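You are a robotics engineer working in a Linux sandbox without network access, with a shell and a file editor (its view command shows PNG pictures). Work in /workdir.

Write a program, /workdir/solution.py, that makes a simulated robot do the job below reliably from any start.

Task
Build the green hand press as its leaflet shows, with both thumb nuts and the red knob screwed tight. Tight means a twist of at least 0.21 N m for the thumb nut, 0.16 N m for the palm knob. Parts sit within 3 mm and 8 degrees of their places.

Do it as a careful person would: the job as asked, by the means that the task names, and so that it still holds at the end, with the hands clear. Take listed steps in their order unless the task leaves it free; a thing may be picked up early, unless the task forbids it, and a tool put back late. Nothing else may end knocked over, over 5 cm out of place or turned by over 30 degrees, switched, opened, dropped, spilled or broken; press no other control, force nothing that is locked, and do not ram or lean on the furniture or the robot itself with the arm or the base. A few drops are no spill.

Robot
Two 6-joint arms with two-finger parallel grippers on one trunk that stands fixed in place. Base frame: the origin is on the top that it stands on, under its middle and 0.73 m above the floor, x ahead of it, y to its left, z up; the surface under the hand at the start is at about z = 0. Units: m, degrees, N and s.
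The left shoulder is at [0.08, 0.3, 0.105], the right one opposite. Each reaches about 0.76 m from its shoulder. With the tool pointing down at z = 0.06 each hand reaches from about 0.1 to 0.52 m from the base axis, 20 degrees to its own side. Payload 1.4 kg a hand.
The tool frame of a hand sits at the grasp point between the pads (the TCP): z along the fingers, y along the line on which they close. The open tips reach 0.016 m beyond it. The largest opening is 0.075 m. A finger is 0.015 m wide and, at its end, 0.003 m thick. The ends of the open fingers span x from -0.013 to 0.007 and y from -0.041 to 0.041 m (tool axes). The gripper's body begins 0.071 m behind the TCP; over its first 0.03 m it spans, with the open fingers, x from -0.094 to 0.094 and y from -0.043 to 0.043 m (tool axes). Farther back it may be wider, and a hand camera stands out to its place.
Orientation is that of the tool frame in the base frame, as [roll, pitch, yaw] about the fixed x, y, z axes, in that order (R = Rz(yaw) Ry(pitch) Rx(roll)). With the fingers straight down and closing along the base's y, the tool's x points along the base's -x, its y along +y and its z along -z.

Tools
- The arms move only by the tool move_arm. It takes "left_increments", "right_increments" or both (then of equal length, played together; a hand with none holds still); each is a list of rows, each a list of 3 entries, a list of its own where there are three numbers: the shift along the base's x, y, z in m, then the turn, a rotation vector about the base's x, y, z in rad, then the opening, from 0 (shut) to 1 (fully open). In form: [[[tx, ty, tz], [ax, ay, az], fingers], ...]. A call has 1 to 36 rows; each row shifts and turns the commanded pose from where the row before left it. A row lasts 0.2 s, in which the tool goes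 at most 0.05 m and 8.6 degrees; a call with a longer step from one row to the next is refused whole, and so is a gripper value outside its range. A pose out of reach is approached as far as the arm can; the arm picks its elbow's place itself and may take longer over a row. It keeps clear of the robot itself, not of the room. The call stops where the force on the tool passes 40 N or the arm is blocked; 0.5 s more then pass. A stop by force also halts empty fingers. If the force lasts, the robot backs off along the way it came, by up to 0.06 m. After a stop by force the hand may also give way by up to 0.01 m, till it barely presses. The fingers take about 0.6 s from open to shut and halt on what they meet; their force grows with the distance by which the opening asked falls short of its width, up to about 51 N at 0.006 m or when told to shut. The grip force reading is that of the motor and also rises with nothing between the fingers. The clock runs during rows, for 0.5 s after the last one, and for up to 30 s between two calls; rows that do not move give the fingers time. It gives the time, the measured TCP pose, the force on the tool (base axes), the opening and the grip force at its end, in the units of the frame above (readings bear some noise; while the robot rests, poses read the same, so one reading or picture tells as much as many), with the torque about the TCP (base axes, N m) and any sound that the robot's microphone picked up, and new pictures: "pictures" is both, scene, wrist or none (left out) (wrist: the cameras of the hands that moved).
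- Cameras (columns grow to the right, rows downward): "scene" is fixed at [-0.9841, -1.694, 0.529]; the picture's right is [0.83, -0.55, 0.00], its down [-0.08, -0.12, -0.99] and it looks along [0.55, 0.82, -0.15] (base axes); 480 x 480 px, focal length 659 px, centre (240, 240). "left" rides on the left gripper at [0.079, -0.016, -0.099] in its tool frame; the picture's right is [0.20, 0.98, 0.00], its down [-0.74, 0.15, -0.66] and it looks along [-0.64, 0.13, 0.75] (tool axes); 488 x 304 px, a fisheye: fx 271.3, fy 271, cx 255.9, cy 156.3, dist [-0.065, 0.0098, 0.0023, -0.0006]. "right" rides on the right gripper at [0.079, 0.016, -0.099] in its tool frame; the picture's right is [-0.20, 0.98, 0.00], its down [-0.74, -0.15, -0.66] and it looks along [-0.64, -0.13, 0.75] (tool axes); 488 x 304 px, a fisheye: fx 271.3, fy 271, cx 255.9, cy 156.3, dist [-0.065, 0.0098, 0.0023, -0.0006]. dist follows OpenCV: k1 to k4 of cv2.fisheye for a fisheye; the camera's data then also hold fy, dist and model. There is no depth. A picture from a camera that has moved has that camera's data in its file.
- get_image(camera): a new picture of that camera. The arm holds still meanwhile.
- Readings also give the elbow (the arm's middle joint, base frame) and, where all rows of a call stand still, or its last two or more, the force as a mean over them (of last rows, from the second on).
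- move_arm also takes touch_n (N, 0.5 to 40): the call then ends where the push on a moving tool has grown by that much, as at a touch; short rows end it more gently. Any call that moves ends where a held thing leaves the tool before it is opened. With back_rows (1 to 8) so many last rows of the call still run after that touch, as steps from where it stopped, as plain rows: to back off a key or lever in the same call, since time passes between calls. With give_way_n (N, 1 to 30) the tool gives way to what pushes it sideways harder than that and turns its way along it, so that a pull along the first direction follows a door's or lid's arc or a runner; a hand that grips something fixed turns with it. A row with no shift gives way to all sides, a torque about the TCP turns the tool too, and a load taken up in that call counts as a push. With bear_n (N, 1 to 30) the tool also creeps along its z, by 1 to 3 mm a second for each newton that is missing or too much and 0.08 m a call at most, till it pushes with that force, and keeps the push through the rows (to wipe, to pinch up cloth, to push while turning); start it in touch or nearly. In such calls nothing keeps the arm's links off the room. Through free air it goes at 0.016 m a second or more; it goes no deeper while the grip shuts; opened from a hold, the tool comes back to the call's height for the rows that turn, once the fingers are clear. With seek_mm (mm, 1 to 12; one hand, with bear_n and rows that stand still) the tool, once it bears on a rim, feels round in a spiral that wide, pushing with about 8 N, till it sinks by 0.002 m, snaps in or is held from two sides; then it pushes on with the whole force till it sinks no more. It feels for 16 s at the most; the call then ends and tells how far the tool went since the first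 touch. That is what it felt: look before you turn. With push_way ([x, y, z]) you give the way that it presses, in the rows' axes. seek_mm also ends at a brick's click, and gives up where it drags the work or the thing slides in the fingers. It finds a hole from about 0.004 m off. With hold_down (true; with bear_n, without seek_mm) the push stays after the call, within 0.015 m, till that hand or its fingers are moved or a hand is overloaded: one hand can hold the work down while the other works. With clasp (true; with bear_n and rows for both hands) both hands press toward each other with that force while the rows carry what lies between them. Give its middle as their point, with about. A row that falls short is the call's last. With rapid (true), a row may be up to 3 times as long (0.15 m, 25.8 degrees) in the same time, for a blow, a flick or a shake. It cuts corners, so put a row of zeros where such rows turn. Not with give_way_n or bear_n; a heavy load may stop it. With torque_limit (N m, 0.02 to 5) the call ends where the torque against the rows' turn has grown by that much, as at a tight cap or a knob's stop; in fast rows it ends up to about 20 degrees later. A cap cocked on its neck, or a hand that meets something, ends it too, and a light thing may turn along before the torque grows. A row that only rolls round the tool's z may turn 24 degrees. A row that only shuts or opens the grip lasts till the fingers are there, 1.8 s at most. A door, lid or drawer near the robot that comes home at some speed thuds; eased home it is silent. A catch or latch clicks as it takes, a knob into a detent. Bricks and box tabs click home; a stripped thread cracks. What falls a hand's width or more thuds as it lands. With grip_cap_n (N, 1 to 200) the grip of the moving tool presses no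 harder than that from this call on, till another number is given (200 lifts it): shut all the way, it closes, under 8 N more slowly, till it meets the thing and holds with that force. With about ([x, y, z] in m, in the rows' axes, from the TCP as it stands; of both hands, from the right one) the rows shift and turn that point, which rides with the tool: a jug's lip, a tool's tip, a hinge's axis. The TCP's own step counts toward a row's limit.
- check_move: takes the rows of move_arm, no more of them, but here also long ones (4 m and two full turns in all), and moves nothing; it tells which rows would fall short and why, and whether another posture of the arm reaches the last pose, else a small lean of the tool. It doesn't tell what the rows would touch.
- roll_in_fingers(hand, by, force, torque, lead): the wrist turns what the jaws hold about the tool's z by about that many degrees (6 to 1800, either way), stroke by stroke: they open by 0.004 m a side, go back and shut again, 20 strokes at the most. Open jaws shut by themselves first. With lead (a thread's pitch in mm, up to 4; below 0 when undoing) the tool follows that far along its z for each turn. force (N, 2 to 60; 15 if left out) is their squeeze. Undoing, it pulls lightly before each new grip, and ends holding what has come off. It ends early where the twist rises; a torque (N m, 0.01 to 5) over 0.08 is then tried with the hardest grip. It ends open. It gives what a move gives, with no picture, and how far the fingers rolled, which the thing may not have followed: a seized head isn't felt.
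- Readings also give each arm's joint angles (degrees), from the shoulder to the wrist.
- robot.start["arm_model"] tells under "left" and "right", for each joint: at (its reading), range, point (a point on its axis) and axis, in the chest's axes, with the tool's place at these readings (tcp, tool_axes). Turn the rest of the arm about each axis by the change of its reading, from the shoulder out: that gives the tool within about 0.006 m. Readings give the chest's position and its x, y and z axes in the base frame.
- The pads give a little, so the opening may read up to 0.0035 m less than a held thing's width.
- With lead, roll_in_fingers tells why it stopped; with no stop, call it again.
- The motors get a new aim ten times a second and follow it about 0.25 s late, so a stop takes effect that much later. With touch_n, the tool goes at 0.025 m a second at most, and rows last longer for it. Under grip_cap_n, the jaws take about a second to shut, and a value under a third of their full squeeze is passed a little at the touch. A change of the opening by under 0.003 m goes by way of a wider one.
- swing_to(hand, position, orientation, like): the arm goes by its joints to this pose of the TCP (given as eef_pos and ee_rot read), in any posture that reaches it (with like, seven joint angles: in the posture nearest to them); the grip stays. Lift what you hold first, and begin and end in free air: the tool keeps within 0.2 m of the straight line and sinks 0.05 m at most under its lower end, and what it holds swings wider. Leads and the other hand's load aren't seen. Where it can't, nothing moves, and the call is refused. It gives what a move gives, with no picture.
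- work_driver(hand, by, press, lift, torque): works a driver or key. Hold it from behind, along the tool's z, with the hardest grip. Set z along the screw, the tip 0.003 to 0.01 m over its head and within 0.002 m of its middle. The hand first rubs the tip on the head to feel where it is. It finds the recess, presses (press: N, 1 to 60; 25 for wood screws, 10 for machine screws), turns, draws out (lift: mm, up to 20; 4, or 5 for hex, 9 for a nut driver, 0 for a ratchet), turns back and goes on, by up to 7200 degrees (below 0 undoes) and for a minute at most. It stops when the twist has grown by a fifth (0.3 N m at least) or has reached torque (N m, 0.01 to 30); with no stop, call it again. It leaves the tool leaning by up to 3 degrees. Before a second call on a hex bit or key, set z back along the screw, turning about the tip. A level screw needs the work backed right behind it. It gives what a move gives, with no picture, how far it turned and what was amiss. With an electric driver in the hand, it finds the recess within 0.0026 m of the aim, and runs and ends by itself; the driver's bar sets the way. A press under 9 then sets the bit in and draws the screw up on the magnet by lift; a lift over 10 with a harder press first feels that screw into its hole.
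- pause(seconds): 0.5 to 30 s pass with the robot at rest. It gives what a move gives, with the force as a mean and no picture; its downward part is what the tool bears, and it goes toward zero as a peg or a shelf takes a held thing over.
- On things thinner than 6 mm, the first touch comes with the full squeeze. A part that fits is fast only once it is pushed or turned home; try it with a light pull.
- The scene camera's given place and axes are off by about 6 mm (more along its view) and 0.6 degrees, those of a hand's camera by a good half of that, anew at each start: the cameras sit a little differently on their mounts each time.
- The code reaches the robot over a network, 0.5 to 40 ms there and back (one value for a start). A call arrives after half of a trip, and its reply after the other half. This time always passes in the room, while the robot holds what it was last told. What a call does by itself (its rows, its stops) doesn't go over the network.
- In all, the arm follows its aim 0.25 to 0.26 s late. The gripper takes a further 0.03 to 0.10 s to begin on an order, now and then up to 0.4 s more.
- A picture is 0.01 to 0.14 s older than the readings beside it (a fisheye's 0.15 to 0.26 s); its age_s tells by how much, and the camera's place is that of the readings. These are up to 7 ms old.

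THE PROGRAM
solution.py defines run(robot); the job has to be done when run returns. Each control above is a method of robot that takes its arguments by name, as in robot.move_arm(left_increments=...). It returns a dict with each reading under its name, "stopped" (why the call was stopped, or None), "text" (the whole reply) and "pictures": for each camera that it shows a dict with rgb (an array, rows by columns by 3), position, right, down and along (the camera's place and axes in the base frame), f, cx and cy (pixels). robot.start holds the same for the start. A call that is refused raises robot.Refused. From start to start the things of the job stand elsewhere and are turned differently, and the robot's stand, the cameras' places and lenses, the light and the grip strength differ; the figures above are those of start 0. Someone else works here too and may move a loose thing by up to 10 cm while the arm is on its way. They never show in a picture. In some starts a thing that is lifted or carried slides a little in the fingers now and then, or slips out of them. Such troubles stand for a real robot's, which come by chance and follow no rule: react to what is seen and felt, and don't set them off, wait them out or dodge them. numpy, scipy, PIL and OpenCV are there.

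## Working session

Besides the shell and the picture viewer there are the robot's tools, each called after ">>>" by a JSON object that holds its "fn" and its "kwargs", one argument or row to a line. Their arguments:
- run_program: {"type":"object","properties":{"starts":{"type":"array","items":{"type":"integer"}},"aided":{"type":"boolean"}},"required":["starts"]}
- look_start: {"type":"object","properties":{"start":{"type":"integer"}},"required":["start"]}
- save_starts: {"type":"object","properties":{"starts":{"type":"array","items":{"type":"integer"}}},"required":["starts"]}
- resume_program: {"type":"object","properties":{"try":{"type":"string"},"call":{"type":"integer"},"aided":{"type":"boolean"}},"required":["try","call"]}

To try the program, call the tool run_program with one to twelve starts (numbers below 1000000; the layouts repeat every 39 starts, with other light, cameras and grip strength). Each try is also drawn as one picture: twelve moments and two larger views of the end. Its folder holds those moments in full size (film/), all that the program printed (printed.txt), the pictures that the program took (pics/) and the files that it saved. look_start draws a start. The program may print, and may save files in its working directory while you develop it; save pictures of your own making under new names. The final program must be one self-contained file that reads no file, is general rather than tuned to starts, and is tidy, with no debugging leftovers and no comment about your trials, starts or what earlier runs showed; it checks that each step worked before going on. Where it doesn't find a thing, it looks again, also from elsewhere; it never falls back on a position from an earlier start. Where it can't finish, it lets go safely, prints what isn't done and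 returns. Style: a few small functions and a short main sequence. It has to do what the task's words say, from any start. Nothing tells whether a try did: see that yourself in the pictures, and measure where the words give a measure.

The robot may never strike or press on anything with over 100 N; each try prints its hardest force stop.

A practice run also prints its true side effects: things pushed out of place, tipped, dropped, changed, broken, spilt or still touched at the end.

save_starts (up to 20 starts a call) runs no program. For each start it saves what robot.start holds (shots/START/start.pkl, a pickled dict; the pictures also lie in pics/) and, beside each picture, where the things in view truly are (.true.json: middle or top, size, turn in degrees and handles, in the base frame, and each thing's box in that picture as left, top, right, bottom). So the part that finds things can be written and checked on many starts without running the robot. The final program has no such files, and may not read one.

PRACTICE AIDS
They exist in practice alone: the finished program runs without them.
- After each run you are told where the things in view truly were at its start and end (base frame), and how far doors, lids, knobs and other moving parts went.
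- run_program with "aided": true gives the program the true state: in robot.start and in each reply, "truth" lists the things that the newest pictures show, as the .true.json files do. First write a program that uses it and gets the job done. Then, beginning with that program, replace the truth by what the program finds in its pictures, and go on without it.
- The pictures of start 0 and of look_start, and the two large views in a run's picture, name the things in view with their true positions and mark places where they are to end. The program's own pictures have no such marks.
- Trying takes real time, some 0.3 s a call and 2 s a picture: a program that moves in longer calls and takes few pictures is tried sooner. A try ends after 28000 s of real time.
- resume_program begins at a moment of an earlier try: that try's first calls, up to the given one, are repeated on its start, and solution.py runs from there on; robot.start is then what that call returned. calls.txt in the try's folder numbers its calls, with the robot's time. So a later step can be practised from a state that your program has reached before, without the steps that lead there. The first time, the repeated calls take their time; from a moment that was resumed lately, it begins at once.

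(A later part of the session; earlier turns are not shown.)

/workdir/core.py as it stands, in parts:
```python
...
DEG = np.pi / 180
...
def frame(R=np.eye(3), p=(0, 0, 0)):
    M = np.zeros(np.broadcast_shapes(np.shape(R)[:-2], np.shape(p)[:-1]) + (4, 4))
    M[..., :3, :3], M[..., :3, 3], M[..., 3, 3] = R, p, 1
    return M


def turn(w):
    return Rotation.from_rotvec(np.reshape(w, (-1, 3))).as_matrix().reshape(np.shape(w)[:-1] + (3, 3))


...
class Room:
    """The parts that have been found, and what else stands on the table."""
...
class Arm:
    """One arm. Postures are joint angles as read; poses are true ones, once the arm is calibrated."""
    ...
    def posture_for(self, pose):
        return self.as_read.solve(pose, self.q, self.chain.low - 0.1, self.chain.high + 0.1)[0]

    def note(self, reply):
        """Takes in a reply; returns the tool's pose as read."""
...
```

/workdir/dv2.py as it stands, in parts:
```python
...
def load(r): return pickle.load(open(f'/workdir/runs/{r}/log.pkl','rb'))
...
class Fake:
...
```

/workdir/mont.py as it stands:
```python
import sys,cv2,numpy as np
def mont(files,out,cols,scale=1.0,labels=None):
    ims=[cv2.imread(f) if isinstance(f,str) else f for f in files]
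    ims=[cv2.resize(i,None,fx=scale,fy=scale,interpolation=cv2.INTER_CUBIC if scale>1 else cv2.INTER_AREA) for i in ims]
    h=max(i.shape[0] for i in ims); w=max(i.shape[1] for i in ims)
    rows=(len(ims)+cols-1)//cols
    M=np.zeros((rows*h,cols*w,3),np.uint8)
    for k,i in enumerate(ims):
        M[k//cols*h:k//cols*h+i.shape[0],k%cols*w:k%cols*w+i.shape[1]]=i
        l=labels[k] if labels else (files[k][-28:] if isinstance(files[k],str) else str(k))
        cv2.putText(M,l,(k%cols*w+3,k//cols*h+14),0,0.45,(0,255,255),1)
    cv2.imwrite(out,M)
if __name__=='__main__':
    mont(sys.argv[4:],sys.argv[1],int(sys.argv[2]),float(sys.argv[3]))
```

```bash
cd /workdir; cat src/70_look.py src/80_work.py dev/log.py dev/m1.py
```

```text
# ---------------------------------------------------------------- looking round

def lookout(arm, points, need, swing=(-112, 112), near=260):
    """Takes a picture from where the camera sees most of the points; near is as close as is of use."""
    low, high = np.array([(-80, -28, 45, 30, 30, swing[0]), (80, 55, 118, 84, 150, swing[1])]) * DEG
    q = DICE.uniform(low, high, (2500, 6)).clip(*arm.limits)
    q = q[abs(arm.chain.tool(q)[:, 2, 3] - 260) < 110]
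    q = q[arm.clearance(q, floor=110) > 30]
    lens, cameras = arm.view.lens, arm.chain.tool(q) @ arm.mount
    pixels = lens.project(apply(inv(cameras), points))
    hand = cv2.dilate(arm.view.mask([(palm(arm.gap) + fingers(arm.gap, FINGER[::2]), arm.view.tool)]), np.ones((25, 25)))
    shown = lens.shows(pixels, 15) & (cv2.remap(hand, np.float32(pixels), None, cv2.INTER_NEAREST) == 0)
    rays = cameras[:, None, :3, 3] - points
    gain = (shown * (near / norm(rays, axis=-1).clip(near)) ** 2 * unit(rays)[..., 2] ** 2 * need).sum(1)
    for best in np.argsort(-gain)[:4]:
        with suppress(Trouble):
            arm.travel(q[best])
            return arm.look()
    raise Trouble('the camera could not be brought to look')


def scan(arm, views, count):
    """Adds pictures of those parts of the table that the views show least well."""
    room = arm.room
    edge = distance_transform_edt(~(room.free & (room.cells[..., 1] < room.wall))) * room.CELL
    points = room.cells[::6, ::6][edge[::6, ::6] < 70]
    points = points[(points[:, 0] > 20) & (points[:, 1] > -240)]
    for _ in range(count):
        seen = from_above(views, points[None], 'table')[1][0] if views else 0
        views.append(lookout(arm, points, np.exp(-2.5 * seen) + np.zeros(len(points))))


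def wake(arm):
    """Raises the hand and finds its fingers in the camera's picture."""
    here = arm.tool
    arm.straight(frame(pointing(0, 22 * DEG), here[:3, 3] + [-10, 0, 65]))
    fits = []
    for opening in (75, 55, 38):
        arm.grip(opening)
        fits.append(fit_fingers(arm.look()))
    arm.grip(0)
    arm.mount = inv(max(fits, key=lambda f: f.quality).M)
    return [f for f in fits if f.quality > 0.5] or fits


def fit_base(view):
    """The base as one picture shows it, if it shows it well."""
    known = [part.pose for part in view.arm.room.built[:1]]
    corners = known[0][:2, 3] + [[-150], [150]] if known else TABLE
    poses = [pose for _, pose in candidates(BASE, [view], corners, 0.45)[:1]] + known
    fits = [fit(view, BASE.solids, nearest_turn(pose, poses[-1], False), [15, 15, 15, .06, .06, .06], [view.hand], 5)
            for pose in poses]
    return sorted((f for f in fits if f.quality > 0.55 and f.size > 130), key=lambda f: f.quality)[-1:]


def get_bearings(arm, views):
    """Finds the base, and calibrates the arm by looking at it from several sides."""
    room, finger_fits, base_fits = arm.room, wake(arm), []
    known = bool(room.built)
    while not room.built:
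        if len(views) == 16:
            raise Trouble('the base was not found')
        scan(arm, views, 1)
        base_fits = fit_base(views[-1])
        room.built = [Part(BASE, f.pose) for f in base_fits]
    base = room.built[0]
    for swing in [(-112, -55), (-30, 30), (55, 112), (-75, -15), (15, 75), (-112, 112), (-112, 112)]:
        views.append(lookout(arm, apply(base.pose, BASE.points[::4]), 1, swing, 220))
        base_fits += fit_base(views[-1])
        if base_fits:
            pose = calibrate(arm, finger_fits, base_fits, base.pose, 0.1 if known else 100)
            base.pose = base.pose if known else pose
        if len(base_fits) == 6:
            break
    if len(base_fits) < 3:
        raise Trouble('the base could not be measured')


def find_parts(arm, views, steps):
    """Looks over the table till the parts for these steps are found, or all of it has been seen several times."""
    room = arm.room
    for count in (4, 2, 2, 2, 2, 2):
        scan(arm, views, count)
        room.loose = []
        for kind in (RAM, BRIDGE, DIE, KNOB, COLLAR, NUT, SPRING):
            others = [part.body for part in room.built + room.loose]
            poses = [pose for _, pose in candidates(kind, views) if distance(others, pose[:3, 3] + [0, 0, 11]) > 5]
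            room.loose += [Part(kind, pose) for pose in poses[:sum(step.kind is kind for step in steps)]]
        room.chart(views)
        if len(room.loose) == len(steps):
            break
    room.floor = 15


# ---------------------------------------------------------------- picking up and putting down

def locate(view, part, reach):
    """The pose of a loose part by one picture, if it lies within reach of where it was seen."""
    kind, room = part.kind, view.arm.room
    others = [other.body for other in room.built + room.loose if other is not part]
    size = reach + norm(kind.points[:, :2], axis=1).max() + 20
    poses = [pose for _, pose in candidates(kind, [view], part.pose[:2, 3] + [[-size], [size]], 0.45)
             if distance(others, pose[:3, 3] + [0, 0, 11]) > 5 and norm((pose - part.pose)[:2, 3]) < reach]
    for pose in sorted(poses, key=lambda p: norm((p - part.pose)[:2, 3])):
        spread = [6, 6, 1.5, .008, .008, .001 if kind.round else .08]
        found = fit(view, kind.solids, nearest_turn(pose, part.pose, kind.round), spread, [view.hand] + others)
        if found.quality > 0.3:
            return found.pose


def pick(arm, part, grip, above):
    kind = part.kind
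    arm.grip(kind.width + 2 * SPARE)
    arm.travel(above)
    for _ in range(3):
        pose = locate(arm.look(), part, 30)
        if pose is None:
            raise Trouble(f'the {kind.name} is not where it was seen')
        pose = nearest_turn(pose, arm.tool @ inv(grip), kind.round)
        part.pose, goal = pose, pose @ grip
        if norm((apply(arm.tool, PINCH[None]) - apply(goal, PINCH[None]))[0, :2]) < 8:
            break
        arm.settle(at(z=kind.hover) @ goal)
    arm.settle(at(z=kind.hover - 24) @ goal)
    stop = arm.settle(goal, touch_n=10)
    if stop:
        arm.straight(at(z=kind.hover) @ goal)
        raise Trouble(f'the hand did not get down to the {kind.name}: {stop}')
    held = inv(arm.tool) @ part.pose
    arm.grip(0)
    if not kind.width - 5 < arm.gap < kind.width + 2:
        arm.grip(kind.width + 2 * SPARE)
        arm.straight(at(z=kind.hover) @ goal)
        raise Trouble(f'the fingers did not close on the {kind.name}')
    held[1, 3] -= apply(held, np.array([[0, 0, kind.pinch]]))[0, 1]
    arm.load = Part(kind, held)
    arm.room.loose.remove(part)
    arm.straight(at(z=kind.hover) @ goal)


def let_go(arm, rise):
    """Opens the fingers and lifts them clear; returns the part as it was left."""
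    part, arm.load = Part(arm.load.kind, arm.tool @ arm.load.pose), None
    arm.grip(part.kind.width + 2 * SPARE)
    arm.straight(at(z=rise) @ arm.tool, nudge=True)
    return part


def put_down(arm):
    """Sets what the hand holds on a free spot of the table."""
    kind, grips = arm.load.kind, inv(arm.load.pose)[None]
    spots = turned(free_spot(arm, None), True)
    spare, postures = rate(arm, kind, spots, grips, kind.hover)
    best = (spare[0] - 3 * abs(postures[0, :, 5])).argmax()
    arm.travel(postures[0, best])
    arm.straight(at(z=-4) @ spots[best] @ grips[0], touch_n=6)
    arm.room.loose.append(let_go(arm, kind.hover))


def fetch(arm, step):
    """Picks up a part for the step, in a grip that serves to fit it."""
    for _ in range(3):
        options = [(*choose_grip(arm, part, step), part) for part in arm.room.loose if part.kind is step.kind]
        if not options:
            raise Trouble(f'no {step.kind.name} was found')
        merit, grip, above, direct, part = max(options, key=lambda o: o[0] + 20 * o[3])
        if merit < -3:
            raise Trouble(f'the {step.kind.name} is out of reach')
        pick(arm, part, grip, above)
        if direct:
            return
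        put_down(arm)
    raise Trouble(f'no good grip on the {step.kind.name}')


# ---------------------------------------------------------------- fitting a part to the press

def sight(arm, step):
    """Measures the held part and the press in one picture; returns the part's home."""
    view, load, (base, *fitted) = arm.look(), arm.load, arm.room.built
    spread = [2, 0.5, 2, .01, .02, .001] if load.kind.round else [2, 2, 2, .03, .03, .03]
    held = fit(view, load.kind.solids, view.tool @ load.pose, spread, [view.hand] + [p.body for p in arm.room.built])
    covers = [view.hand, (load.kind.solids, held.pose)] + [p.body for p in fitted]
    press = fit(view, BASE.solids, base.pose, [4, 4, 3, .008, .008, .01], covers)
    load.pose = inv(view.tool) @ held.pose
    return nearest_turn(seat_of(step, press.pose), held.pose, load.kind.round)


def line_up(arm, step):
    """Brings the held part to just over its pins; returns its home."""
    spare, postures = rate_seat(arm, step, inv(arm.load.pose)[None])
    arm.travel(postures[0, (spare[0] - 2 * abs(postures[0, :, 5])).argmax()])
    entry = step.entry - step.z
    for height in (entry + 8, entry + 4, entry + 3, entry + 2.5, entry + 2):
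        home, tip = sight(arm, step), arm.load.pose[:3, 3]
        off = inv(home) @ arm.tool @ arm.load.pose
        if norm(off[:2, 3]) < 0.6 and off[2, 3] < entry + 5:
            break
        if off[2, 3] > entry + 20:
            arm.settle(home @ at(z=off[2, 3] - 4) @ inv(arm.load.pose), tip)
        arm.settle(home @ at(z=height) @ inv(arm.load.pose), tip, touch_n=10)
    return home


def height_over(arm, home):
    return (inv(home) @ arm.tool @ arm.load.pose)[2, 3]


def slide_on(arm, step):
    home = line_up(arm, step)
    end = 4 if step.kind is DIE else -1
    arm.straight(home @ at(z=end) @ inv(arm.load.pose), arm.load.pose[:3, 3], nudge=True, touch_n=12, stride=10)
    if height_over(arm, home) > end + 5:
        raise Trouble(f'the {step.kind.name} did not go on')
    let_go(arm, rise_of(step) + 10)
    arm.room.built.append(Part(step.kind, seat_of(step, arm.room.built[0].pose)))



# ---- dev logging
import pickle,io,base64,time,traceback
LOG=[];FITS=[]
np.set_printoptions(precision=2,suppress=True,linewidth=200)
def sh(M): return np.r_[M[:3,3],Rotation.from_matrix(M[:3,:3]).as_euler('xyz',degrees=True)]
def say(*a): print(f'[{len(LOG)-1}]',*a,file=TXT)
TXT=open('dev.txt','w',buffering=1)
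class Rec:
    def __init__(s,robot): s.r=robot;s.start=robot.start;s.Refused=robot.Refused;s.tag='';LOG.append(dict(tag='start',call='start',k={},o=robot.start))
    def __getattr__(s,name):
        def f(**k):
            o=getattr(s.r,name)(**k);LOG.append(dict(tag=s.tag,call=name,k=k,o=o))
            if o.get('stopped'): say('   stopped:',name,o['stopped'][:150])
            snd=[l for l in o.get('text','').split('\n') if 'sound' in l or 'hear' in l]
            if snd: say('   ',snd)
            return o
        return f
KINDS=[BASE,DIE,SPRING,RAM,COLLAR,BRIDGE,NUT,KNOB]
_fit=fit
def fit(view,solids,pose,spread,covers=(),tries=3):
    f=_fit(view,solids,pose,spread,covers,tries);k=[k for k in KINDS if k.solids is solids]
    if k:
        say('  fit',k[0].name,f'q{f.quality:.2f} n{f.size:.0f}','moved',sh(inv(pose)@f.pose))
        e=visible_edges(view.lens,solids,f.M,[(o,inv(view.pose)@N,1.5) for o,N in covers])
        FITS.append((max(i for i,l in enumerate(LOG) if l['call'] in('get_image','start')),k[0].name,f.quality,view.lens.project(apply(f.M,e[0]))))
    return f
def traced(name,show=lambda r,*a:''):
    g=globals()[name]
    def f(*a,**k):
        say(name,*[x.kind.name for x in a if hasattr(x,'kind')])
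        r=g(*a,**k);t=show(r,*a)
        if t: say(' ->',name,t)
        return r
    globals()[name]=f
def pitch_of(g): return round(np.arctan2(-g[2,0],-g[2,2])/DEG)
def checkpoint(room,name):
    st=dict(built=[(p.kind.name,p.pose) for p in room.built],loose=[(p.kind.name,p.pose) for p in room.loose],bare=np.packbits(room.bare),floor=room.floor,
      arms=[dict(side=a.side,chain=a.chain.__dict__,as_read=a.as_read.__dict__,load=a.load and (a.load.kind.name,a.load.pose),**{k:getattr(a,k) for k in('q','lag','limits','aim','mount','given_mount','opening','table_hue','gap')}) for a in room.arms])
    pickle.dump(st,open(f'state_{name}_{len(LOG)-1}.pkl','wb'))
def restore(robot,st):
    K={k.name:k for k in KINDS};room=Room();room.floor=st['floor']
    room.built,room.loose=[[Part(K[n],p) for n,p in st[k]] for k in('built','loose')]
    room.bare=np.unpackbits(st['bare'])[:room.bare.size].reshape(room.bare.shape)>0;room.chart([])
    for d in st['arms']:
        a=Arm.__new__(Arm);a.__dict__.update(d);a.chain,a.as_read=Chain.__new__(Chain),Chain.__new__(Chain);a.chain.__dict__.update(d['chain']);a.as_read.__dict__.update(d['as_read']);a.robot,a.room=robot,room
        a.load=d['load'] and Part(K[d['load'][0]],d['load'][1]);room.arms.append(a)
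    return room
def save():
    pickle.dump(LOG,open('log.pkl','wb'));pickle.dump(FITS,open('fits.pkl','wb'))
traced('choose_grip',lambda r,arm,part,step:f'{part.pose[:2,3]} merit {r[0]:.1f} pitch {pitch_of(r[1])} at {r[1][:3,3]} q {r[2]/DEG} direct {r[3]}')
traced('calibrate',lambda r,arm,ff,bf,*a:f'{(arm.as_read.home-arm.chain.home)/DEG} {sh(r)}\n{np.array([sh(inv(r)@f.pose) for f in bf])}' if len(bf)>3 else '')
traced('find_parts',lambda r,arm,*a:f'wall {arm.room.wall} '+' '.join(f'{p.kind.name}{p.pose[:2,3]}' for p in arm.room.loose))
traced('sight',lambda r,arm,step:f'off {sh(inv(r)@arm.tool@arm.load.pose)-[0,0,step.entry-step.z,0,0,0]} in hand {sh(arm.load.pose)} gap {arm.gap:.1f} F {arm.force}')
traced('height_over',lambda r,arm,home:f'{sh(inv(home)@arm.tool@arm.load.pose)} F {arm.force}')
for n in('pick','put_down','let_go','lookout'): traced(n)

_straight=Arm.straight
def straight(s,goal,tip=PINCH,**k):
    d0=(apply(s.tool,tip[None])-apply(goal,tip[None]))[0];r=_straight(s,goal,tip,**k)
    if VERBOSE: say('    line',-d0,'left',(apply(s.tool,tip[None])-apply(goal,tip[None]))[0],turn_of(s.tool@inv(goal))/DEG,'F',s.force)
    return r
Arm.straight=straight;VERBOSE=True

def run(robot):
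    robot=Rec(robot);room=Room();left,right=Arm(robot,'left',room),Arm(robot,'right',room)
    try:
        right.follow(joint_line(right.q,right.tucked(right.q)))
        views=[];get_bearings(left,views);find_parts(left,views,LEAFLET);checkpoint(room,0)
        for i,step in enumerate(LEAFLET[:7]):
            fetch(left,step);slide_on(left,step);checkpoint(room,i+1)
    except Exception: traceback.print_exc(limit=-3)
    finally: save();print(time.process_time())
```

```bash
cd /workdir; cat tr.py; cat show.py; cat dv2.py; ls runs; ls runs/013_start3; sed -n 1,400p runs/013_start3/dev.txt | cut -c1-200 | tail -n 150
```

```text
# tr.py run first last [side]: trace of calls
import sys
from dv2 import *
from core import *
L=load(sys.argv[1]);side=sys.argv[4] if len(sys.argv)>4 else 'left'
for i,e in enumerate(L):
    o=e['o']
    if int(sys.argv[2])<=i<=int(sys.argv[3]) and side+'_eef_pos' in o:
        rows=e['k'].get(side+'_increments',[]);d=np.sum([r[0] for r in rows],0)*1000 if rows else ''
        k={a:b for a,b in e['k'].items() if 'increments' not in a and a not in('pictures','seconds','hand')}
        print(i,e['call'][:5],len(rows),np.round(d,1) if rows else '',k or '',f"t{o['clock']}",np.array(o[side+'_eef_pos'])*1000,o[side+'_ee_rot'],'F',o[side+'_force'],'T',o[side+'_wrist_torque'],f"g{o[side+'_finger_gap']*1000:.1f}/{o[side+'_finger_force']}",(o['stopped'] or '')[:60])
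# show.py run [name filter] [first last]  -> tmp/a.png of fits
import sys
from dv2 import *
r=sys.argv[1];L=load(r);F=pickle.load(open(f'runs/{r}/fits.pkl','rb'))
lo,hi=int(sys.argv[2]),int(sys.argv[3]);z=float(sys.argv[4]) if len(sys.argv)>4 else 2;cols=int(sys.argv[5]) if len(sys.argv)>5 else 3
ims=[];lab=[]
for i,e in enumerate(L):
    if lo<=i<=hi and e['call']=='get_image':
        p=list(e['o']['pictures'].values())[0];im=cv2.resize(cv2.convertScaleAbs(p['rgb'][:,:,::-1],alpha=1.25),None,fx=z,fy=z,interpolation=cv2.INTER_CUBIC)
        fs={f[1]:f for f in sorted(F,key=lambda f:f[2]) if f[0]==i}
        for k,f in enumerate(fs.values()):
            for u in f[3]: cv2.circle(im,tuple(((u+.5)*z*16-8).astype(int)),12,[(255,0,255),(255,255,0),(0,0,255)][k%3],-1,cv2.LINE_AA,4)
        if z>1.2: im=im[:int(230*z),int(130*z):int(390*z)]
        ims.append(im);lab.append(f'{i} '+' '.join(f'{f[1]} {f[2]:.2f}' for f in fs.values()))
mont(ims,'tmp/a.png',cols,1,lab)
import pickle,cv2,numpy as np
from mont import mont
np.set_printoptions(precision=2,suppress=True,linewidth=200)
def load(r): return pickle.load(open(f'/workdir/runs/{r}/log.pkl','rb'))
def pics(L,side='left'): return [(i,e['o']['pictures'][side]) for i,e in enumerate(L) if side in (e['o'].get('pictures') or {})]
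import glob,core
class Fake:
    def __init__(s,L): s.start=L[0]['o']
SURV=['008_start0','008_start6']+[f'009_start{k}' for k in(3,5,7,9,12,13,20,21,24,34)]
def views(L,arm=None,side='left'):
    arm=arm or core.Arm(Fake(L),side,core.Room());V=[]
    for i,e in enumerate(L):
        if side+'_eef_pos' in e['o']: arm.note(e['o'])
        if side in (e['o'].get('pictures') or {}):
            v=core.View(arm,e['o']['pictures'][side]);v.i=i;v.tag=e['tag'];v.truth=e['o'].get('truth');V.append(v)
    return arm,V
def truth(L):
    th={}
    for e in L:
        t=e['o'].get('truth') or []
        for x in (t['things'] if isinstance(t,dict) else t): th[(x['name'],tuple(x['centre']))]=x
    return list(th.values())
def ortho(v,z=0,res=2,x=(0,700),y=(-300,850)):
    X,Y=np.meshgrid(np.arange(x[1],x[0],-res),np.arange(y[1],y[0],-res),indexing='ij')
    uv=v.lens.project(core.apply(core.inv(v.pose),np.stack([X,Y,X*0+z],-1).astype(float))).astype(np.float32)
    return cv2.remap(v.rgb,uv,None,cv2.INTER_LINEAR)
def draw(f,solids=None,covers=(),z=4,pad=12,crop=True,M=None):
    v=f.view;M=f.M if M is None else M
    e=core.visible_edges(v.lens,solids,M,[(o,core.inv(v.pose)@N,1.5) for o,N in covers]);uv=v.lens.project(core.apply(M,e[0]))
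    im=cv2.resize(cv2.convertScaleAbs(v.rgb[:,:,::-1],alpha=1.3),None,fx=z,fy=z,interpolation=cv2.INTER_CUBIC)
    for p in uv: cv2.circle(im,tuple(((p+.5)*z*16-8).astype(int)),16,(255,0,255),-1,cv2.LINE_AA,4)
    if not crop or not len(uv): return im
    a=np.maximum(uv.min(0)-pad,0).astype(int)*z;b=(uv.max(0)+pad).astype(int)*z
    return im[a[1]:b[1],a[0]:b[0]]
def sh(M):
    return np.r_[M[:3,3],core.Rotation.from_matrix(M[:3,:3]).as_euler('xyz',degrees=True)]
NAMES={'die':'brass die','ram':'press ram','bridge':'press bridge','spring':'return spring','collar':'stop collar','thumb nut':'thumb nut','knob':'palm knob'}
PAL=dict(table=(40,70,110),green=(0,200,0),blue=(255,0,0),yellow=(0,255,255),red=(0,0,255),steel=(200,200,200),black=(120,0,120))
def classes(v):
    im=np.zeros_like(v.rgb)
    for k,c in PAL.items(): im[v.colours[k]&v.colours['usable']]=c
    return im
002_start1
004_start0
005_start0
006_start4
007_start0
007_start39
007_start78
008_start0
008_start6
009_start12
009_start13
009_start20
009_start21
009_start24
009_start3
009_start34
009_start5
009_start7
009_start9
010_start0
011_start0
012_start0
013_start3
calls.txt
dev.txt
film
film.png
fits.pkl
log.pkl
pics
printed.txt
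solution.py
state_0_52.pkl
state_1_116.pkl
 [ 0.14  0.87 -0.69  0.2   0.08  0.09]]
[36] find_parts
[36] lookout
[39] lookout
[43] lookout
[47] lookout
[52]  -> find_parts wall 500.0 ram[457.5 292.5] bridge[465.    7.5] die[415.  417.5] knob[ 292.5 -120. ] collar[280.  167.5] collar[160.  192.5] thumb nut[430. 165.] thumb nut[297.5  25. ] spring[245.
[52] choose_grip die die
[52]  -> choose_grip [415.  417.5] merit 6.5 pitch 20 at [-4.36  0.   19.55] q [ 17.28  14.85 102.09  44.7   88.33 -12.79] direct True
[52] pick die
[58]   fit die q0.99 n156 moved [ 0.31 -0.6  -1.93  0.05 -0.22 -1.74]
[59]     line [ -1.17   1.3  -23.94] left [-1.38 -0.72 -1.86] [-0.   -0.04 -0.16] F [0.3 0.3 0.2]
[60]     line [1.38 0.72 1.86] left [2.27 0.95 2.01] [ 0.27 -0.13  0.25] F [-1.4 -1.1 -0.4]
[61]     line [-2.27 -0.95 -2.01] left [-2.1  -0.51 -0.  ] [-0.01  0.16 -0.15] F [1.6 0.4 0.2]
[62]     line [2.1  0.51 0.  ] left [1.25 0.1  1.24] [ 0.09 -0.14 -0.12] F [-1.5 -0.5  0.1]
[63]     line [-1.25 -0.1  -1.24] left [-0.35 -0.81 -0.28] [-0.21  0.05  0.38] F [ 0.8 -0.6 -0.1]
[64]     line [  0.35   0.81 -19.22] left [-2.54  0.39 -0.65] [-0.03  0.66 -0.05] F [-0.6 -0.8  3. ]
[65]     line [ 2.54 -0.39  0.65] left [-1.11 -1.38  0.22] [-0.11  0.36 -0.29] F [0.5 0.5 1.9]
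[66]     line [ 1.11  1.38 -0.22] left [ 2.28  2.99 -0.19] [ 0.3  -0.73  0.34] F [-0.5 -0.3  2.4]
[67]     line [-2.28 -2.99  0.19] left [ 5.06 -0.99  2.64] [ 0.02 -0.84 -0.36] F [-1.1 -0.2  0.7]
[68]     line [-5.06  0.99 -2.64] left [-1.58 -0.02  0.52] [-0.12  0.36  0.11] F [0.6 0.7 1. ]
[70]     line [ 2.06 -0.74 43.28] left [-1.46 -2.13  0.76] [ 0.07  0.46 -0.22] F [ 0.2  0.1 -3.6]
[73] sight die
[75]   fit die q0.92 n146 moved [ 0.34  0.34  0.26  0.4  -0.35  0.35]
[75]   fit base q0.93 n111 moved [1.77 0.31 0.76 0.05 0.21 0.09]
[75]  -> sight off [ 1.76 -0.58 92.88  0.11  0.21  0.39] in hand [   0.82    0.35   20.78 -179.45  -19.28  179.75] gap 35.8 F [-1.5  0.4 -4.7]
[76]     line [ 0.57  1.74 -4.01] left [-0.    0.51 -2.38] [-0.04  0.18 -0.2 ] F [-1.9  0.  -2.9]
[77]     line [ 0.   -0.51  2.38] left [ 1.08 -1.31  2.88] [-0.13 -0.56  0.25] F [ 0.9 -0.4 -1.9]
[78]     line [-1.08  1.31 -2.88] left [ 0.1   1.16 -2.1 ] [ 0.06  0.17 -0.3 ] F [-0.2 -0.4 -2.9]
[79]     line [-0.1  -1.16  2.1 ] left [-0.87 -0.02  0.62] [ 0.12 -0.11  0.29] F [ 0.2  0.1 -2.5]
[80]     line [ 0.87  0.02 -0.62] left [ 0.98  0.65 -1.11] [ 0.14 -0.03 -0.13] F [-2.1  0.2 -3. ]
[81]     line [ -1.05  -0.94 -79.77] left [-1.61  0.34 -0.43] [-0.04  0.29  0.06] F [-0.1 -0.1 -2.4]
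[82]     line [ 1.61 -0.34  0.43] left [ 1.15 -0.91  0.32] [ 0.13 -0.02 -0.24] F [-0.3  0.5 -3.1]
[83]     line [-1.15  0.91 -0.32] left [-0.47  0.95  0.17] [ 0.03 -0.    0.36] F [ 1.9  0.  -3.6]
[84]     line [ 0.47 -0.95 -0.17] left [ 0.89 -1.7   1.59] [-0.18 -0.18 -0.38] F [-1.   0.9 -3.5]
[85]     line [-0.89  1.7  -1.59] left [-0.23  1.45  0.27] [-0.05  0.19  0.29] F [ 0.2 -0.9 -2.2]
[85] sight die
[87]   fit die q0.87 n64 moved [ 0.    0.07  0.03 -0.11  0.2   0.02]
[87]   fit base q0.82 n359 moved [ 1.42  1.31  0.81 -0.15  0.33  0.03]
[87]  -> sight off [-1.72  0.97  8.26 -0.49  0.27  0.38] in hand [   0.81    0.42   20.76 -179.55  -19.48  179.73] gap 35.8 F [ 0.4  0.1 -3.3]
[88]     line [-0.96 -1.74 -4.25] left [-1.1  -0.45 -1.18] [ 0.03  0.04 -0.17] F [ 2.2  0.1 -2. ]
[89]     line [1.1  0.45 1.18] left [2.55 0.94 0.43] [-0.09 -0.14  0.3 ] F [-1.5  0.1 -3.1]
[90]     line [-2.55 -0.94 -0.43] left [-1.34 -0.95 -0.69] [ 0.04  0.14 -0.2 ] F [ 0.4 -0.9 -2. ]
[91]     line [1.34 0.95 0.69] left [ 1.84 -0.28  1.44] [-0.1  -0.23  0.03] F [-0.1  0.6 -3.4]
[92]     line [-1.84  0.28 -1.44] left [-1.75 -0.45 -0.49] [ 0.04  0.23 -0.03] F [ 1.3 -0.2 -2.5]
[92] sight die
[94]   fit die q0.86 n75 moved [ 0.39 -0.2  -0.28  0.2  -0.13 -0.04]
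[94]   fit base q0.74 n368 moved [ 0.27  2.58 -0.65  0.04 -0.   -0.31]
[94]  -> sight off [-0.51 -0.89  4.68  0.17 -0.32  0.27] in hand [   0.53    0.23   21.15 -179.36  -19.35  179.77] gap 35.8 F [ 1.8 -0.4 -3.5]
[95]     line [ 0.89 -0.52 -1.68] left [ 0.32 -0.6   0.51] [-0.11 -0.1  -0.16] F [-1.3  0.4 -3.5]
[96]     line [-0.32  0.6  -0.51] left [-0.57  1.06 -1.74] [0.13 0.36 0.39] F [-0.9 -0.3 -3. ]
[97]     line [ 0.57 -1.06  1.74] left [ 1.71 -0.81  2.12] [-0.14 -0.38 -0.26] F [ 0.4 -0.7 -4.9]
[98]     line [-1.71  0.81 -2.12] left [-1.55  0.95 -2.53] [0.12 0.27 0.32] F [ 0.1  0.4 -2.9]
[99]     line [ 1.55 -0.95  2.53] left [ 1.02 -0.56  1.11] [-0.05 -0.49 -0.53] F [ 0.3 -0.2 -3.6]
[99] sight die
[101]   fit die q0.87 n54 moved [ 0.53  0.21 -0.4   0.29 -0.4   0.07]
[101]   fit base q0.80 n356 moved [-0.53  1.72  0.88 -0.23  0.4  -0.41]
[101]  -> sight off [ 0.5   0.62  2.28  0.5  -0.04 -0.36] in hand [   0.17    0.45   21.7  -179.05  -18.94  179.7 ] gap 35.8 F [ 0.3 -0.6 -3.2]
[102]     line [-0.62  0.51  0.22] left [1.1  0.96 0.89] [-0.11 -0.11  0.41] F [ 0.   0.2 -2.8]
[103]     line [-1.1  -0.96 -0.89] left [-2.31 -0.57 -1.68] [ 0.15  0.44 -0.17] F [ 0.4  0.2 -3.2]
[104]     line [2.31 0.57 1.68] left [ 2.22 -0.33  1.59] [-0.13 -0.4  -0.19] F [ 0.1  0.7 -2.9]
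[105]     line [-2.22  0.33 -1.59] left [-3.2  -0.58 -1.77] [ 0.15  0.44 -0.07] F [ 0.6 -0.2 -2.8]
[106]     line [3.2  0.58 1.77] left [3.49 0.77 2.28] [-0.14 -0.39  0.21] F [ 0.3 -0.5 -3.4]
[106] sight die
[108]   fit die q0.78 n61 moved [-0.78  0.36  0.42 -0.38  0.19  0.58]
[108]   fit base q0.77 n342 moved [ 0.72  1.49  0.72 -0.13  0.45 -0.11]
[108]  -> sight off [-0.37  3.57  5.35  0.12  0.11  0.49] in hand [   0.77    0.8    21.05 -179.23  -19.12  179.09] gap 35.8 F [-0.4 -0.1 -3.1]
[109]     line [-3.56 -0.38 -3.36] left [-2.41  0.09 -1.13] [ 0.07  0.36 -0.17] F [ 1.7 -0.7 -2.7]
[110]     line [ 2.41 -0.09  1.13] left [ 0.49  0.66 -0.01] [ 0.02 -0.01  0.35] F [-0.3  0.6 -4.6]
[111]     line [-0.49 -0.66  0.01] left [ 0.21 -0.94  0.68] [ 0.03 -0.02 -0.24] F [-0.9  0.4 -3.5]
[112]     line [-0.21  0.94 -0.68] left [-0.38  0.87 -0.02] [0.04 0.18 0.29] F [ 0.6 -0.5 -2.8]
[113]     line [ 0.38 -0.87  0.02] left [-1.15 -1.75 -0.72] [ 0.03  0.08 -0.28] F [ 0.4  0.5 -3. ]
[114]    stopped: move_arm stopped in row 2 (left hand): the force on the tool changed by as much as was asked; the commanded pose now lies on the row's line, as far along as th
[114]     line [ 1.17  1.69 -7.88] left [-0.67  0.17  4.84] [-0.28 -0.08 -0.22] F [-1.3  0.7 -1.6]
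[114] height_over
[114]  -> height_over [-0.13 -0.66  8.84  0.08 -0.28 -0.22] F [-1.3  0.7 -1.6]
[114] let_go
[116]     line [ -0.   -0.  114.6] left [ 0.63 -1.73 -0.37] [ 0.  -0.  -0.3] F [-0.6  1.   0.3]
[116] choose_grip spring spring
[116]  -> choose_grip [245. 310.] merit 8.4 pitch 0 at [-0.98 -0.17 51.  ] q [  2.53  -7.89 118.56  70.83  90.81   1.52] direct True
[116] choose_grip spring spring
[116]  -> choose_grip [265. 405.] merit 8.4 pitch 0 at [-0.5   0.87 51.  ] q [ 14.47  -6.41 117.26  70.64  90.81 -80.41] direct True
[116] pick spring
[122]   fit spring q0.74 n79 moved [ 1.81  1.61 -0.9   0.03 -0.27 -0.  ]
[123]     line [  1.96 -11.66  -2.44] left [-0.6   0.68 -1.87] [0.04 0.26 0.  ] F [-0.8  0.1  0.9]
[124]     line [ 0.6  -0.68  1.87] left [ 1.52 -0.05  2.02] [-0.13 -0.25  0.1 ] F [ 0.   0.1 -1.1]
[125]     line [-1.52  0.05 -2.02] left [-1.68  0.9  -1.37] [0.25 0.18 0.  ] F [1.  1.4 0.3]
[126]     line [ 1.68 -0.9   1.37] left [ 1.36 -1.2  -0.01] [-0.14 -0.05  0.  ] F [-1.1  0.3 -0.4]
[127]     line [-1.36  1.2   0.01] left [-1.38  1.82 -1.17] [0.05 0.26 0.  ] F [ 0.8 -0.4 -0.4]
[129]   fit spring q0.70 n79 moved [ 1.74  0.96 -0.74  0.06 -0.22 -0.  ]
[130]     line [  1.36  -0.39 -22.67] left [-0.47 -1.07  0.94] [-0.1  0.3 -0.1] F [-0.6  0.8  0. ]
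[131]     line [ 0.47  1.07 -0.94] left [1.4  0.6  0.74] [ 0.06 -0.5   0.  ] F [ 1.  -0.6  0.6]
[132]     line [-1.4  -0.6  -0.74] left [ 0.06 -1.9  -0.33] [-0.09  0.1   0.  ] F [ 0.2  0.  -0.1]
[133]     line [-0.06  1.9   0.33] left [0.64 1.44 0.37] [ 0.24 -0.18  0.  ] F [-0.2  0.2 -0.3]
[134]     line [-0.64 -1.44 -0.37] left [-1.14 -0.76 -0.72] [-0.19  0.19  0.  ] F [-0.2 -0.2 -0.2]
[135]     line [  1.14   0.76 -22.28] left [-1.73  1.11 -1.5 ] [0.01 0.3  0.  ] F [-0.7  0.  -0.2]
[136]     line [ 1.73 -1.11  1.5 ] left [ 3.43 -1.37  2.23] [-0.04 -0.6   0.  ] F [ 0.1 -0.1 -0.5]
[137]     line [-3.43  1.37 -2.23] left [-1.46  1.32 -1.12] [ 0.01  0.4  -0.1 ] F [-0.6 -0.5  1. ]
[138]     line [ 1.46 -1.32  1.12] left [ 0.54 -1.36  1.24] [-0.05 -0.49  0.3 ] F [ 0.   0.3 -0.8]
[139]     line [-0.54  1.36 -1.24] left [-0.57  1.2  -1.03] [ 0.01  0.4  -0.3 ] F [-0.8 -1.3 -0.3]
[141]     line [ 0.52 -1.1  48.28] left [3.33 0.78 1.03] [-0.25 -0.22 -0.1 ] F [-0.3 -0.1 -0.2]
[144] sight spring
[146]   fit spring q0.63 n61 moved [-0.62  0.15  1.08  0.23 -0.8  -0.  ]
[146]   fit base q0.83 n170 moved [-1.2  -0.49  1.24 -0.07 -0.07 -0.03]
[146]  -> sight off [ 1.75 -3.43 10.98 -3.73 -0.64 -0.05] in hand [  -1.05    0.2    48.89 -179.78    1.2  -170.3 ] gap 17.4 F [-1.4  0.7 -0.7]
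[147]     line [-3.84  0.18 -2.99] left [ 0.59 -0.6  -0.87] [-1.35 -2.3   0.12] F [ 0.  -0.3  0.1]
[148]     line [-0.59  0.6   0.87] left [3.08 0.11 0.69] [-1.39 -2.62  0.22] F [-1.5  0.2 -0.4]
[149]     line [-3.08 -0.11 -0.69] left [-0.57 -1.78  0.46] [-1.4  -2.38  0.02] F [ 1.4 -0.3  0. ]
[150]     line [ 0.57  1.78 -0.46] left [2.69 0.76 0.58] [-1.21 -2.26  0.22] F [-1.7  0.3 -0.6]
[151]     line [-2.69 -0.76 -0.58] left [-2.8  -0.9   0.28] [-1.31 -1.98  0.01] F [ 1.4 -1.3  0. ]
[151] sight spring
[153]   fit spring q0.75 n61 moved [ 0.11  0.14  0.44  0.31 -0.54 -0.  ]
[153]   fit base q0.86 n160 moved [-2.34  0.15  1.47 -0.09 -0.04 -0.15]
[153]  -> sight off [-0.72  1.98  8.46 -2.04 -0.39 -0.03] in hand [  -1.17    0.31   48.45 -179.48    1.74 -170.29] gap 17.4 F [1.1 0.4 0.1]
[154]     line [ 2.08 -0.35 -4.45] left [1.08 0.11 0.89] [-0.94 -1.17  0.05] F [-0.9  0.  -0.8]
[155]     line [-1.08 -0.11 -0.89] left [-0.84 -0.7  -0.73] [-0.36 -1.33  0.05] F [ 1.5 -0.5 -0.2]
[156]     line [0.84 0.7  0.73] left [1.47 1.17 0.19] [-1.02 -1.13  0.15] F [-1.2  1.1 -0.2]
[157]     line [-1.47 -1.17 -0.19] left [-2.3  -0.03 -1.71] [-0.54 -1.25  0.05] F [1.5 0.1 0.9]
[158]     line [2.3  0.03 1.71] left [ 3.15 -1.27  1.59] [-0.89 -1.74  0.26] F [-2.5  0.1 -1. ]
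[158] sight spring
[160]   fit spring q0.83 n61 moved [ 0.28  0.06  0.19  0.11 -0.6  -0.  ]
[160]   fit base q0.83 n154 moved [-0.76 -0.62  1.49 -0.06 -0.12 -0.08]
[160]  -> sight off [-0.95 -3.21  5.85 -1.9  -0.63 -0.  ] in hand [  -1.45    0.32   48.24 -179.36    2.34 -170.29] gap 17.4 F [-1.9  0.9 -0.6]
[161]     line [-2.33  2.4  -2.84] left [-0.33 -0.28 -1.37] [-0.57 -0.78 -0.05] F [-0.2 -0.7  0. ]
[162]     line [0.33 0.28 1.37] left [ 0.44 -0.19  2.17] [-0.56 -1.44  0.07] F [-0.9  0.  -1.7]
[163]     line [-0.44  0.19 -2.17] left [-1.93  1.02 -3.68] [-0.49 -0.15  0.13] F [-1.5  0.3 -1.5]
[164]     line [ 1.93 -1.02  3.68] left [ 2.33 -2.05  2.3 ] [-0.74 -1.58 -0.02] F [0.4 1.  0.3]
[165]     line [-2.33  2.05 -2.3 ] left [-1.73  0.6  -0.02] [-0.61 -0.86  0.15] F [ 0.3 -0.8 -0.6]
[165] sight spring
[167]   fit spring q0.84 n61 moved [-0.02  0.04  0.12  0.04 -0.07 -0.  ]
[167]   fit base q0.89 n153 moved [-0.88 -0.17  2.08 -0.1  -0.27 -0.1 ]
[167]  -> sight off [ 0.3   1.59  2.65 -1.05  0.19 -0.02] in hand [  -1.43    0.37   48.13 -179.32    2.41 -170.29] gap 17.4 F [ 0.2  0.  -1.2]
[168]     line [ 1.24 -1.04 -0.15] left [ 1.08 -0.48 -0.55] [-0.55 -1.   -0.02] F [-1.8  0.2 -1. ]
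[169]     line [-1.08  0.48  0.55] left [ 1.07 -0.2  -0.13] [-0.64 -0.95  0.48] F [1.  0.  1.4]
[170]     line [-1.07  0.2   0.13] left [-0.02  0.51  0.15] [-0.54 -1.   -0.42] F [ 0.3 -0.6  0. ]
[171]     line [ 0.02 -0.51 -0.15] left [ 0.2  -0.93 -0.56] [-0.51 -0.89  0.38] F [1.7 0.5 1.3]
[172]     line [-0.2   0.93  0.56] left [0.99 2.22 1.1 ] [-0.63 -1.18  0.09] F [0.8 0.  0.4]
[172] sight spring
[174]   fit spring q0.79 n60 moved [-0.08  0.02  0.26  0.07 -0.11 -0.  ]
[174]   fit base q0.84 n158 moved [-0.22 -0.55  2.   -0.13 -0.19 -0.06]
[174]  -> sight off [ 1.49  0.05  3.95 -1.2  -0.2  -0.06] in hand [  -1.35    0.4    47.87 -179.25    2.52 -170.29] gap 17.4 F [0.7 1.1 0.2]
[175]     line [-0.67 -1.32 -1.96] left [-1.6  -1.04 -0.54] [-0.3  -0.64 -0.08] F [ 0.2  0.7 -0.8]
[176]     line [1.6  1.04 0.54] left [ 1.95 -0.14 -0.74] [-0.51 -0.65  0.12] F [ 0.1 -0.1 -2. ]
[177]     line [-1.95  0.14  0.74] left [ 0.12  0.39 -0.33] [-0.33 -0.73  0.12] F [ 1.7 -0.2  1.4]
[178]     line [-0.12 -0.39  0.33] left [ 1.88 -1.84  1.12] [-0.55 -0.96 -0.17] F [-2.5  1.3 -0.9]
[179]     line [-1.88  1.84 -1.12] left [ 0.94  2.   -0.66] [-0.11 -0.73  0.22] F [ 2.4 -0.5  0.9]
[180]    stopped: move_arm stopped in row 5 (left hand): the force on the tool changed by as much as was asked; the commanded pose now lies on the row's line, as far along as th
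[180]     line [  -0.7    -1.65 -104.94] left [-3.96  0.59 76.49] [-0.69 -0.79  0.12] F [-1.3  0.6 -0.3]
[180] height_over
[180]  -> height_over [-1.1   3.72 75.49 -1.02  0.22  0.12] F [-1.3  0.6 -0.3]
```

```bash
cd /workdir; export OMP_NUM_THREADS=1; cat > lag2.py <<'E'
import sys
from dv2 import *
from core import *
L=load(sys.argv[1]);arm=Arm(Fake(L),'left',Room());aim=arm.aim.copy()
print([e['o']['text'] for e in L if e['o'].get('stopped')][0][:1500])
prev=None
for i,e in enumerate(L):
    o=e['o']
    if 'left_eef_pos' not in o or e['call']=='get_image': continue
    rows=e['k'].get('left_increments',[])
    for r in rows: aim=frame(turn(np.array(r[1]))@aim[:3,:3],aim[:3,3]+np.array(r[0])*1000)
    p=arm.note(o)
    if o.get('stopped'): aim=p
    qa=arm.posture_for(aim)
    if prev is not None and int(sys.argv[2])<=i<=int(sys.argv[3]):
        print(i,e['call'][:5],len(rows),f"dt{o['clock']-prev[2]:.1f}",'daim',(qa-prev[0])/DEG,'dq',(arm.q-prev[1])/DEG,'q-aim',(arm.q-qa)/DEG)
    prev=qa,arm.q,o['clock']
E
python3 lag2.py 013_start3 76 113
```

```text
clock: 189.9
left_eef_pos: [0.3536, 0.1932, 0.0462]
left_ee_rot: [179.5, 18.7, 83.0]
left_force: [-1.3, 0.7, -1.6]
left_wrist_torque: [0.05, -0.03, 0.01]
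left_finger_gap: 0.0358
left_finger_force: 55.5
left_joint angles: [17.9, 9.2, 0.0, 111.6, 55.0, 71.7, -78.4]
left_elbow: [0.119, 0.281, 0.3659]
right_eef_pos: [0.1784, -0.1327, 0.3644]
right_ee_rot: [92.4, 34.4, -179.9]
right_force: [0.5, 0.9, 0.6]
right_wrist_torque: [0.02, 0.01, -0.02]
right_finger_gap: 0.075
right_finger_force: 0.0
right_joint angles: [0.5, -31.6, 0.0, 106.6, 64.2, 2.6, 6.3]
right_elbow: [-0.0579, -0.3009, 0.33]
left joints allow a turn about the tool's z of: [30.0, -210.0]
chest position: [-0.0001, 0.0001, 0.1051]
chest axes: [[1.0, 0.0, 0.0], [0.0, 1.0, 0.0], [0.0, 0.0, 1.0]]
stopped in row 2 (left hand): the force on the tool changed by as much as was asked; the commanded pose now lies on the row's line, as far along as the tool got
76 move_ 4 dt1.6 daim [ 0.48  0.09  1.32 -0.59 -0.32 -2.09] dq [ 0.62  0.24  1.18 -0.83 -0.44 -1.25] q-aim [-0.05  0.03  0.06  0.32  0.57  0.42]
77 move_ 4 dt1.4 daim [-0.41 -0.65 -0.87  0.74  1.03  1.56] dq [-0.34 -0.44 -0.66  0.1   0.22  0.82] q-aim [ 0.01  0.24  0.27 -0.32 -0.24 -0.31]
78 move_ 4 dt1.3 daim [ 0.46  0.79  0.79  0.14 -0.99 -1.66] dq [ 0.4   0.46  0.56  0.05 -0.13 -0.99] q-aim [-0.04 -0.08  0.04 -0.41  0.62  0.36]
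79 move_ 4 dt1.4 daim [-0.46 -0.67 -0.77  0.09  0.91  1.73] dq [-0.35 -0.47 -0.07 -0.01  0.22  0.97] q-aim [ 0.07  0.12  0.73 -0.51 -0.07 -0.4 ]
80 move_ 4 dt1.3 daim [ 0.4   0.8  -0.2   0.1  -1.06 -1.64] dq [ 0.23  0.5  -0.19 -0.01 -0.07 -0.69] q-aim [-0.1  -0.18  0.74 -0.63  0.92  0.56]
81 move_ 6 dt4.5 daim [ -0.4    1.59  16.96 -18.66  -0.08   1.5 ] dq [ -0.1    1.51  16.65 -18.03  -0.23   0.33] q-aim [ 0.2  -0.26  0.43  0.01  0.77 -0.61]
82 move_ 4 dt1.4 daim [-0.04  0.07 -0.69 -0.14  0.99 -1.12] dq [-0.21  0.39 -0.65  0.06  0.25 -0.12] q-aim [0.03 0.05 0.47 0.2  0.03 0.4 ]
83 move_ 4 dt1.3 daim [ 0.43 -0.81  0.96 -0.2  -1.03  1.18] dq [ 0.28 -0.52  0.67 -0.27 -0.07  0.34] q-aim [-0.11  0.35  0.18  0.13  0.98 -0.44]
84 move_ 4 dt1.4 daim [-0.38  0.71 -0.71  0.57 -0.05 -1.45] dq [-0.28  0.24 -0.59  0.27 -0.19 -0.46] q-aim [-0.02 -0.12  0.29 -0.17  0.84  0.55]
85 move_ 4 dt1.4 daim [ 0.43 -0.46  0.89 -0.7   1.04  1.41] dq [ 0.46 -0.04  0.34  0.02  0.03  0.22] q-aim [ 0.02  0.3  -0.26  0.55 -0.16 -0.64]
86 pause 0 dt1.0 daim [0. 0. 0. 0. 0. 0.] dq [0. 0. 0. 0. 0. 0.] q-aim [ 0.02  0.3  -0.26  0.55 -0.16 -0.64]
88 move_ 4 dt1.8 daim [-0.54 -0.4   1.43 -1.63 -1.02 -1.29] dq [-0.43 -0.39  1.77 -1.85 -0.11 -0.11] q-aim [0.13 0.31 0.09 0.33 0.75 0.54]
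89 move_ 4 dt1.4 daim [ 0.4   0.56 -0.84  0.73  0.32  0.99] dq [ 0.47  0.31 -0.73  0.21 -0.06 -0.  ] q-aim [ 0.2   0.06  0.19 -0.19  0.37 -0.46]
90 move_ 4 dt1.3 daim [-0.59 -0.76  0.89 -0.15  0.62  0.07] dq [-0.56 -0.27  0.57 -0.01  0.04  0.06] q-aim [ 0.23  0.55 -0.13 -0.05 -0.2  -0.46]
91 move_ 4 dt1.4 daim [ 0.49  0.36 -0.67  0.11 -0.4  -0.99] dq [ 0.3   0.08 -0.57  0.12 -0.03 -0.08] q-aim [ 0.04  0.26 -0.03 -0.03  0.17  0.46]
92 move_ 4 dt1.4 daim [-0.33 -0.41  0.9  -0.52  0.33  1.19] dq [-0.23 -0.14  0.59 -0.02  0.01  0.18] q-aim [ 0.14  0.54 -0.34  0.46 -0.14 -0.56]
93 pause 0 dt1.0 daim [ 0.  0. -0.  0.  0. -0.] dq [-0.06 -0.01  0.    0.01  0.1   0.06] q-aim [ 0.08  0.53 -0.34  0.47 -0.04 -0.5 ]
95 move_ 4 dt1.8 daim [-0.19  1.09 -0.83  0.53  0.35 -1.31] dq [-0.23  0.56 -0.41  0.05  0.16 -0.23] q-aim [ 0.04  0.    0.09 -0.01 -0.23  0.58]
96 move_ 4 dt1.3 daim [ 0.3  -0.05  0.58 -0.35  0.08  1.32] dq [ 0.18  0.27  0.18 -0.06  0.12  0.38] q-aim [-0.09  0.32 -0.31  0.27 -0.19 -0.36]
97 move_ 4 dt1.5 daim [-0.4  -0.67 -0.61  0.39 -0.93 -1.46] dq [-0.17 -0.33 -0.49  0.18 -0.07 -0.5 ] q-aim [ 0.14  0.66 -0.19  0.06  0.66  0.6 ]
98 move_ 4 dt1.5 daim [ 0.27  0.59  0.88 -0.63  0.82  1.44] dq [ 0.08  0.1   0.94 -0.51  0.09  0.52] q-aim [-0.04  0.18 -0.12  0.18 -0.07 -0.32]
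99 move_ 4 dt1.5 daim [-0.28 -0.38 -1.06  0.88 -0.87 -1.48] dq [-0.15 -0.24 -0.56  0.25  0.01 -0.74] q-aim [ 0.09  0.32  0.38 -0.44  0.81  0.42]
100 pause 0 dt1.1 daim [-0.  0.  0.  0.  0.  0.] dq [ 0.01  0.01 -0.04  0.03 -0.   -0.01] q-aim [ 0.1   0.34  0.34 -0.41  0.81  0.42]
102 move_ 4 dt1.7 daim [ 0.38  0.62 -0.37  0.52 -0.09  1.46] dq [ 0.38  0.19 -0.48  0.52 -0.15  0.43] q-aim [ 0.1  -0.1   0.23 -0.42  0.75 -0.62]
103 move_ 4 dt1.4 daim [-0.52  0.07  0.61 -0.21  0.96 -1.37] dq [-0.5   0.2   0.33  0.1   0.07 -0.1 ] q-aim [ 0.13  0.04 -0.05 -0.11 -0.13  0.65]
104 move_ 4 dt1.5 daim [ 0.49 -0.63 -0.72 -0.37 -0.63 -0.07] dq [ 0.31 -0.13 -0.58 -0.07 -0.04 -0.34] q-aim [-0.06  0.54  0.09  0.19  0.45  0.37]
105 move_ 4 dt1.5 daim [-0.33  0.22  0.86  0.08  0.51  1.47] dq [-0.36 -0.06  0.83 -0.04  0.05  0.5 ] q-aim [-0.08  0.25  0.06  0.08 -0.01 -0.6 ]
106 move_ 4 dt1.4 daim [ 0.55  0.33 -0.97  0.28 -0.62 -1.43] dq [ 0.62  0.16 -1.11  0.18 -0.04 -0.35] q-aim [-0.01  0.09 -0.08 -0.02  0.56  0.48]
107 pause 0 dt1.0 daim [ 0. -0.  0.  0.  0. -0.] dq [ 0.02 -0.    0.01  0.   -0.   -0.02] q-aim [ 0.    0.08 -0.08 -0.02  0.56  0.46]
109 move_ 4 dt1.8 daim [-0.43 -0.85  1.71 -1.04 -0.35 -0.32] dq [-0.27 -0.39  1.52 -0.56 -0.22 -0.4 ] q-aim [ 0.17  0.53 -0.27  0.47  0.69  0.38]
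110 move_ 4 dt1.4 daim [ 0.35  0.55 -0.81 -0.13  0.95  1.28] dq [ 0.21  0.05 -0.31 -0.21  0.1   0.32] q-aim [ 0.03  0.04  0.23  0.39 -0.16 -0.58]
111 move_ 4 dt1.3 daim [-0.38 -0.29  0.28  0.58 -0.95 -1.44] dq [-0.29  0.07 -0.25  0.28 -0.02 -0.33] q-aim [ 0.13  0.41 -0.3   0.08  0.76  0.53]
112 move_ 4 dt1.4 daim [ 0.42 -0.29  0.48 -0.7   0.17  1.29] dq [ 0.3  -0.07  0.24 -0.07 -0.02  0.25] q-aim [ 0.    0.63 -0.54  0.71  0.57 -0.5 ]
113 move_ 4 dt1.3 daim [-0.39  0.19 -0.17 -0.13  0.23 -1.37] dq [-0.5   0.02  0.15 -0.24  0.01 -0.07] q-aim [-0.11  0.45 -0.22  0.61  0.35  0.79]
```

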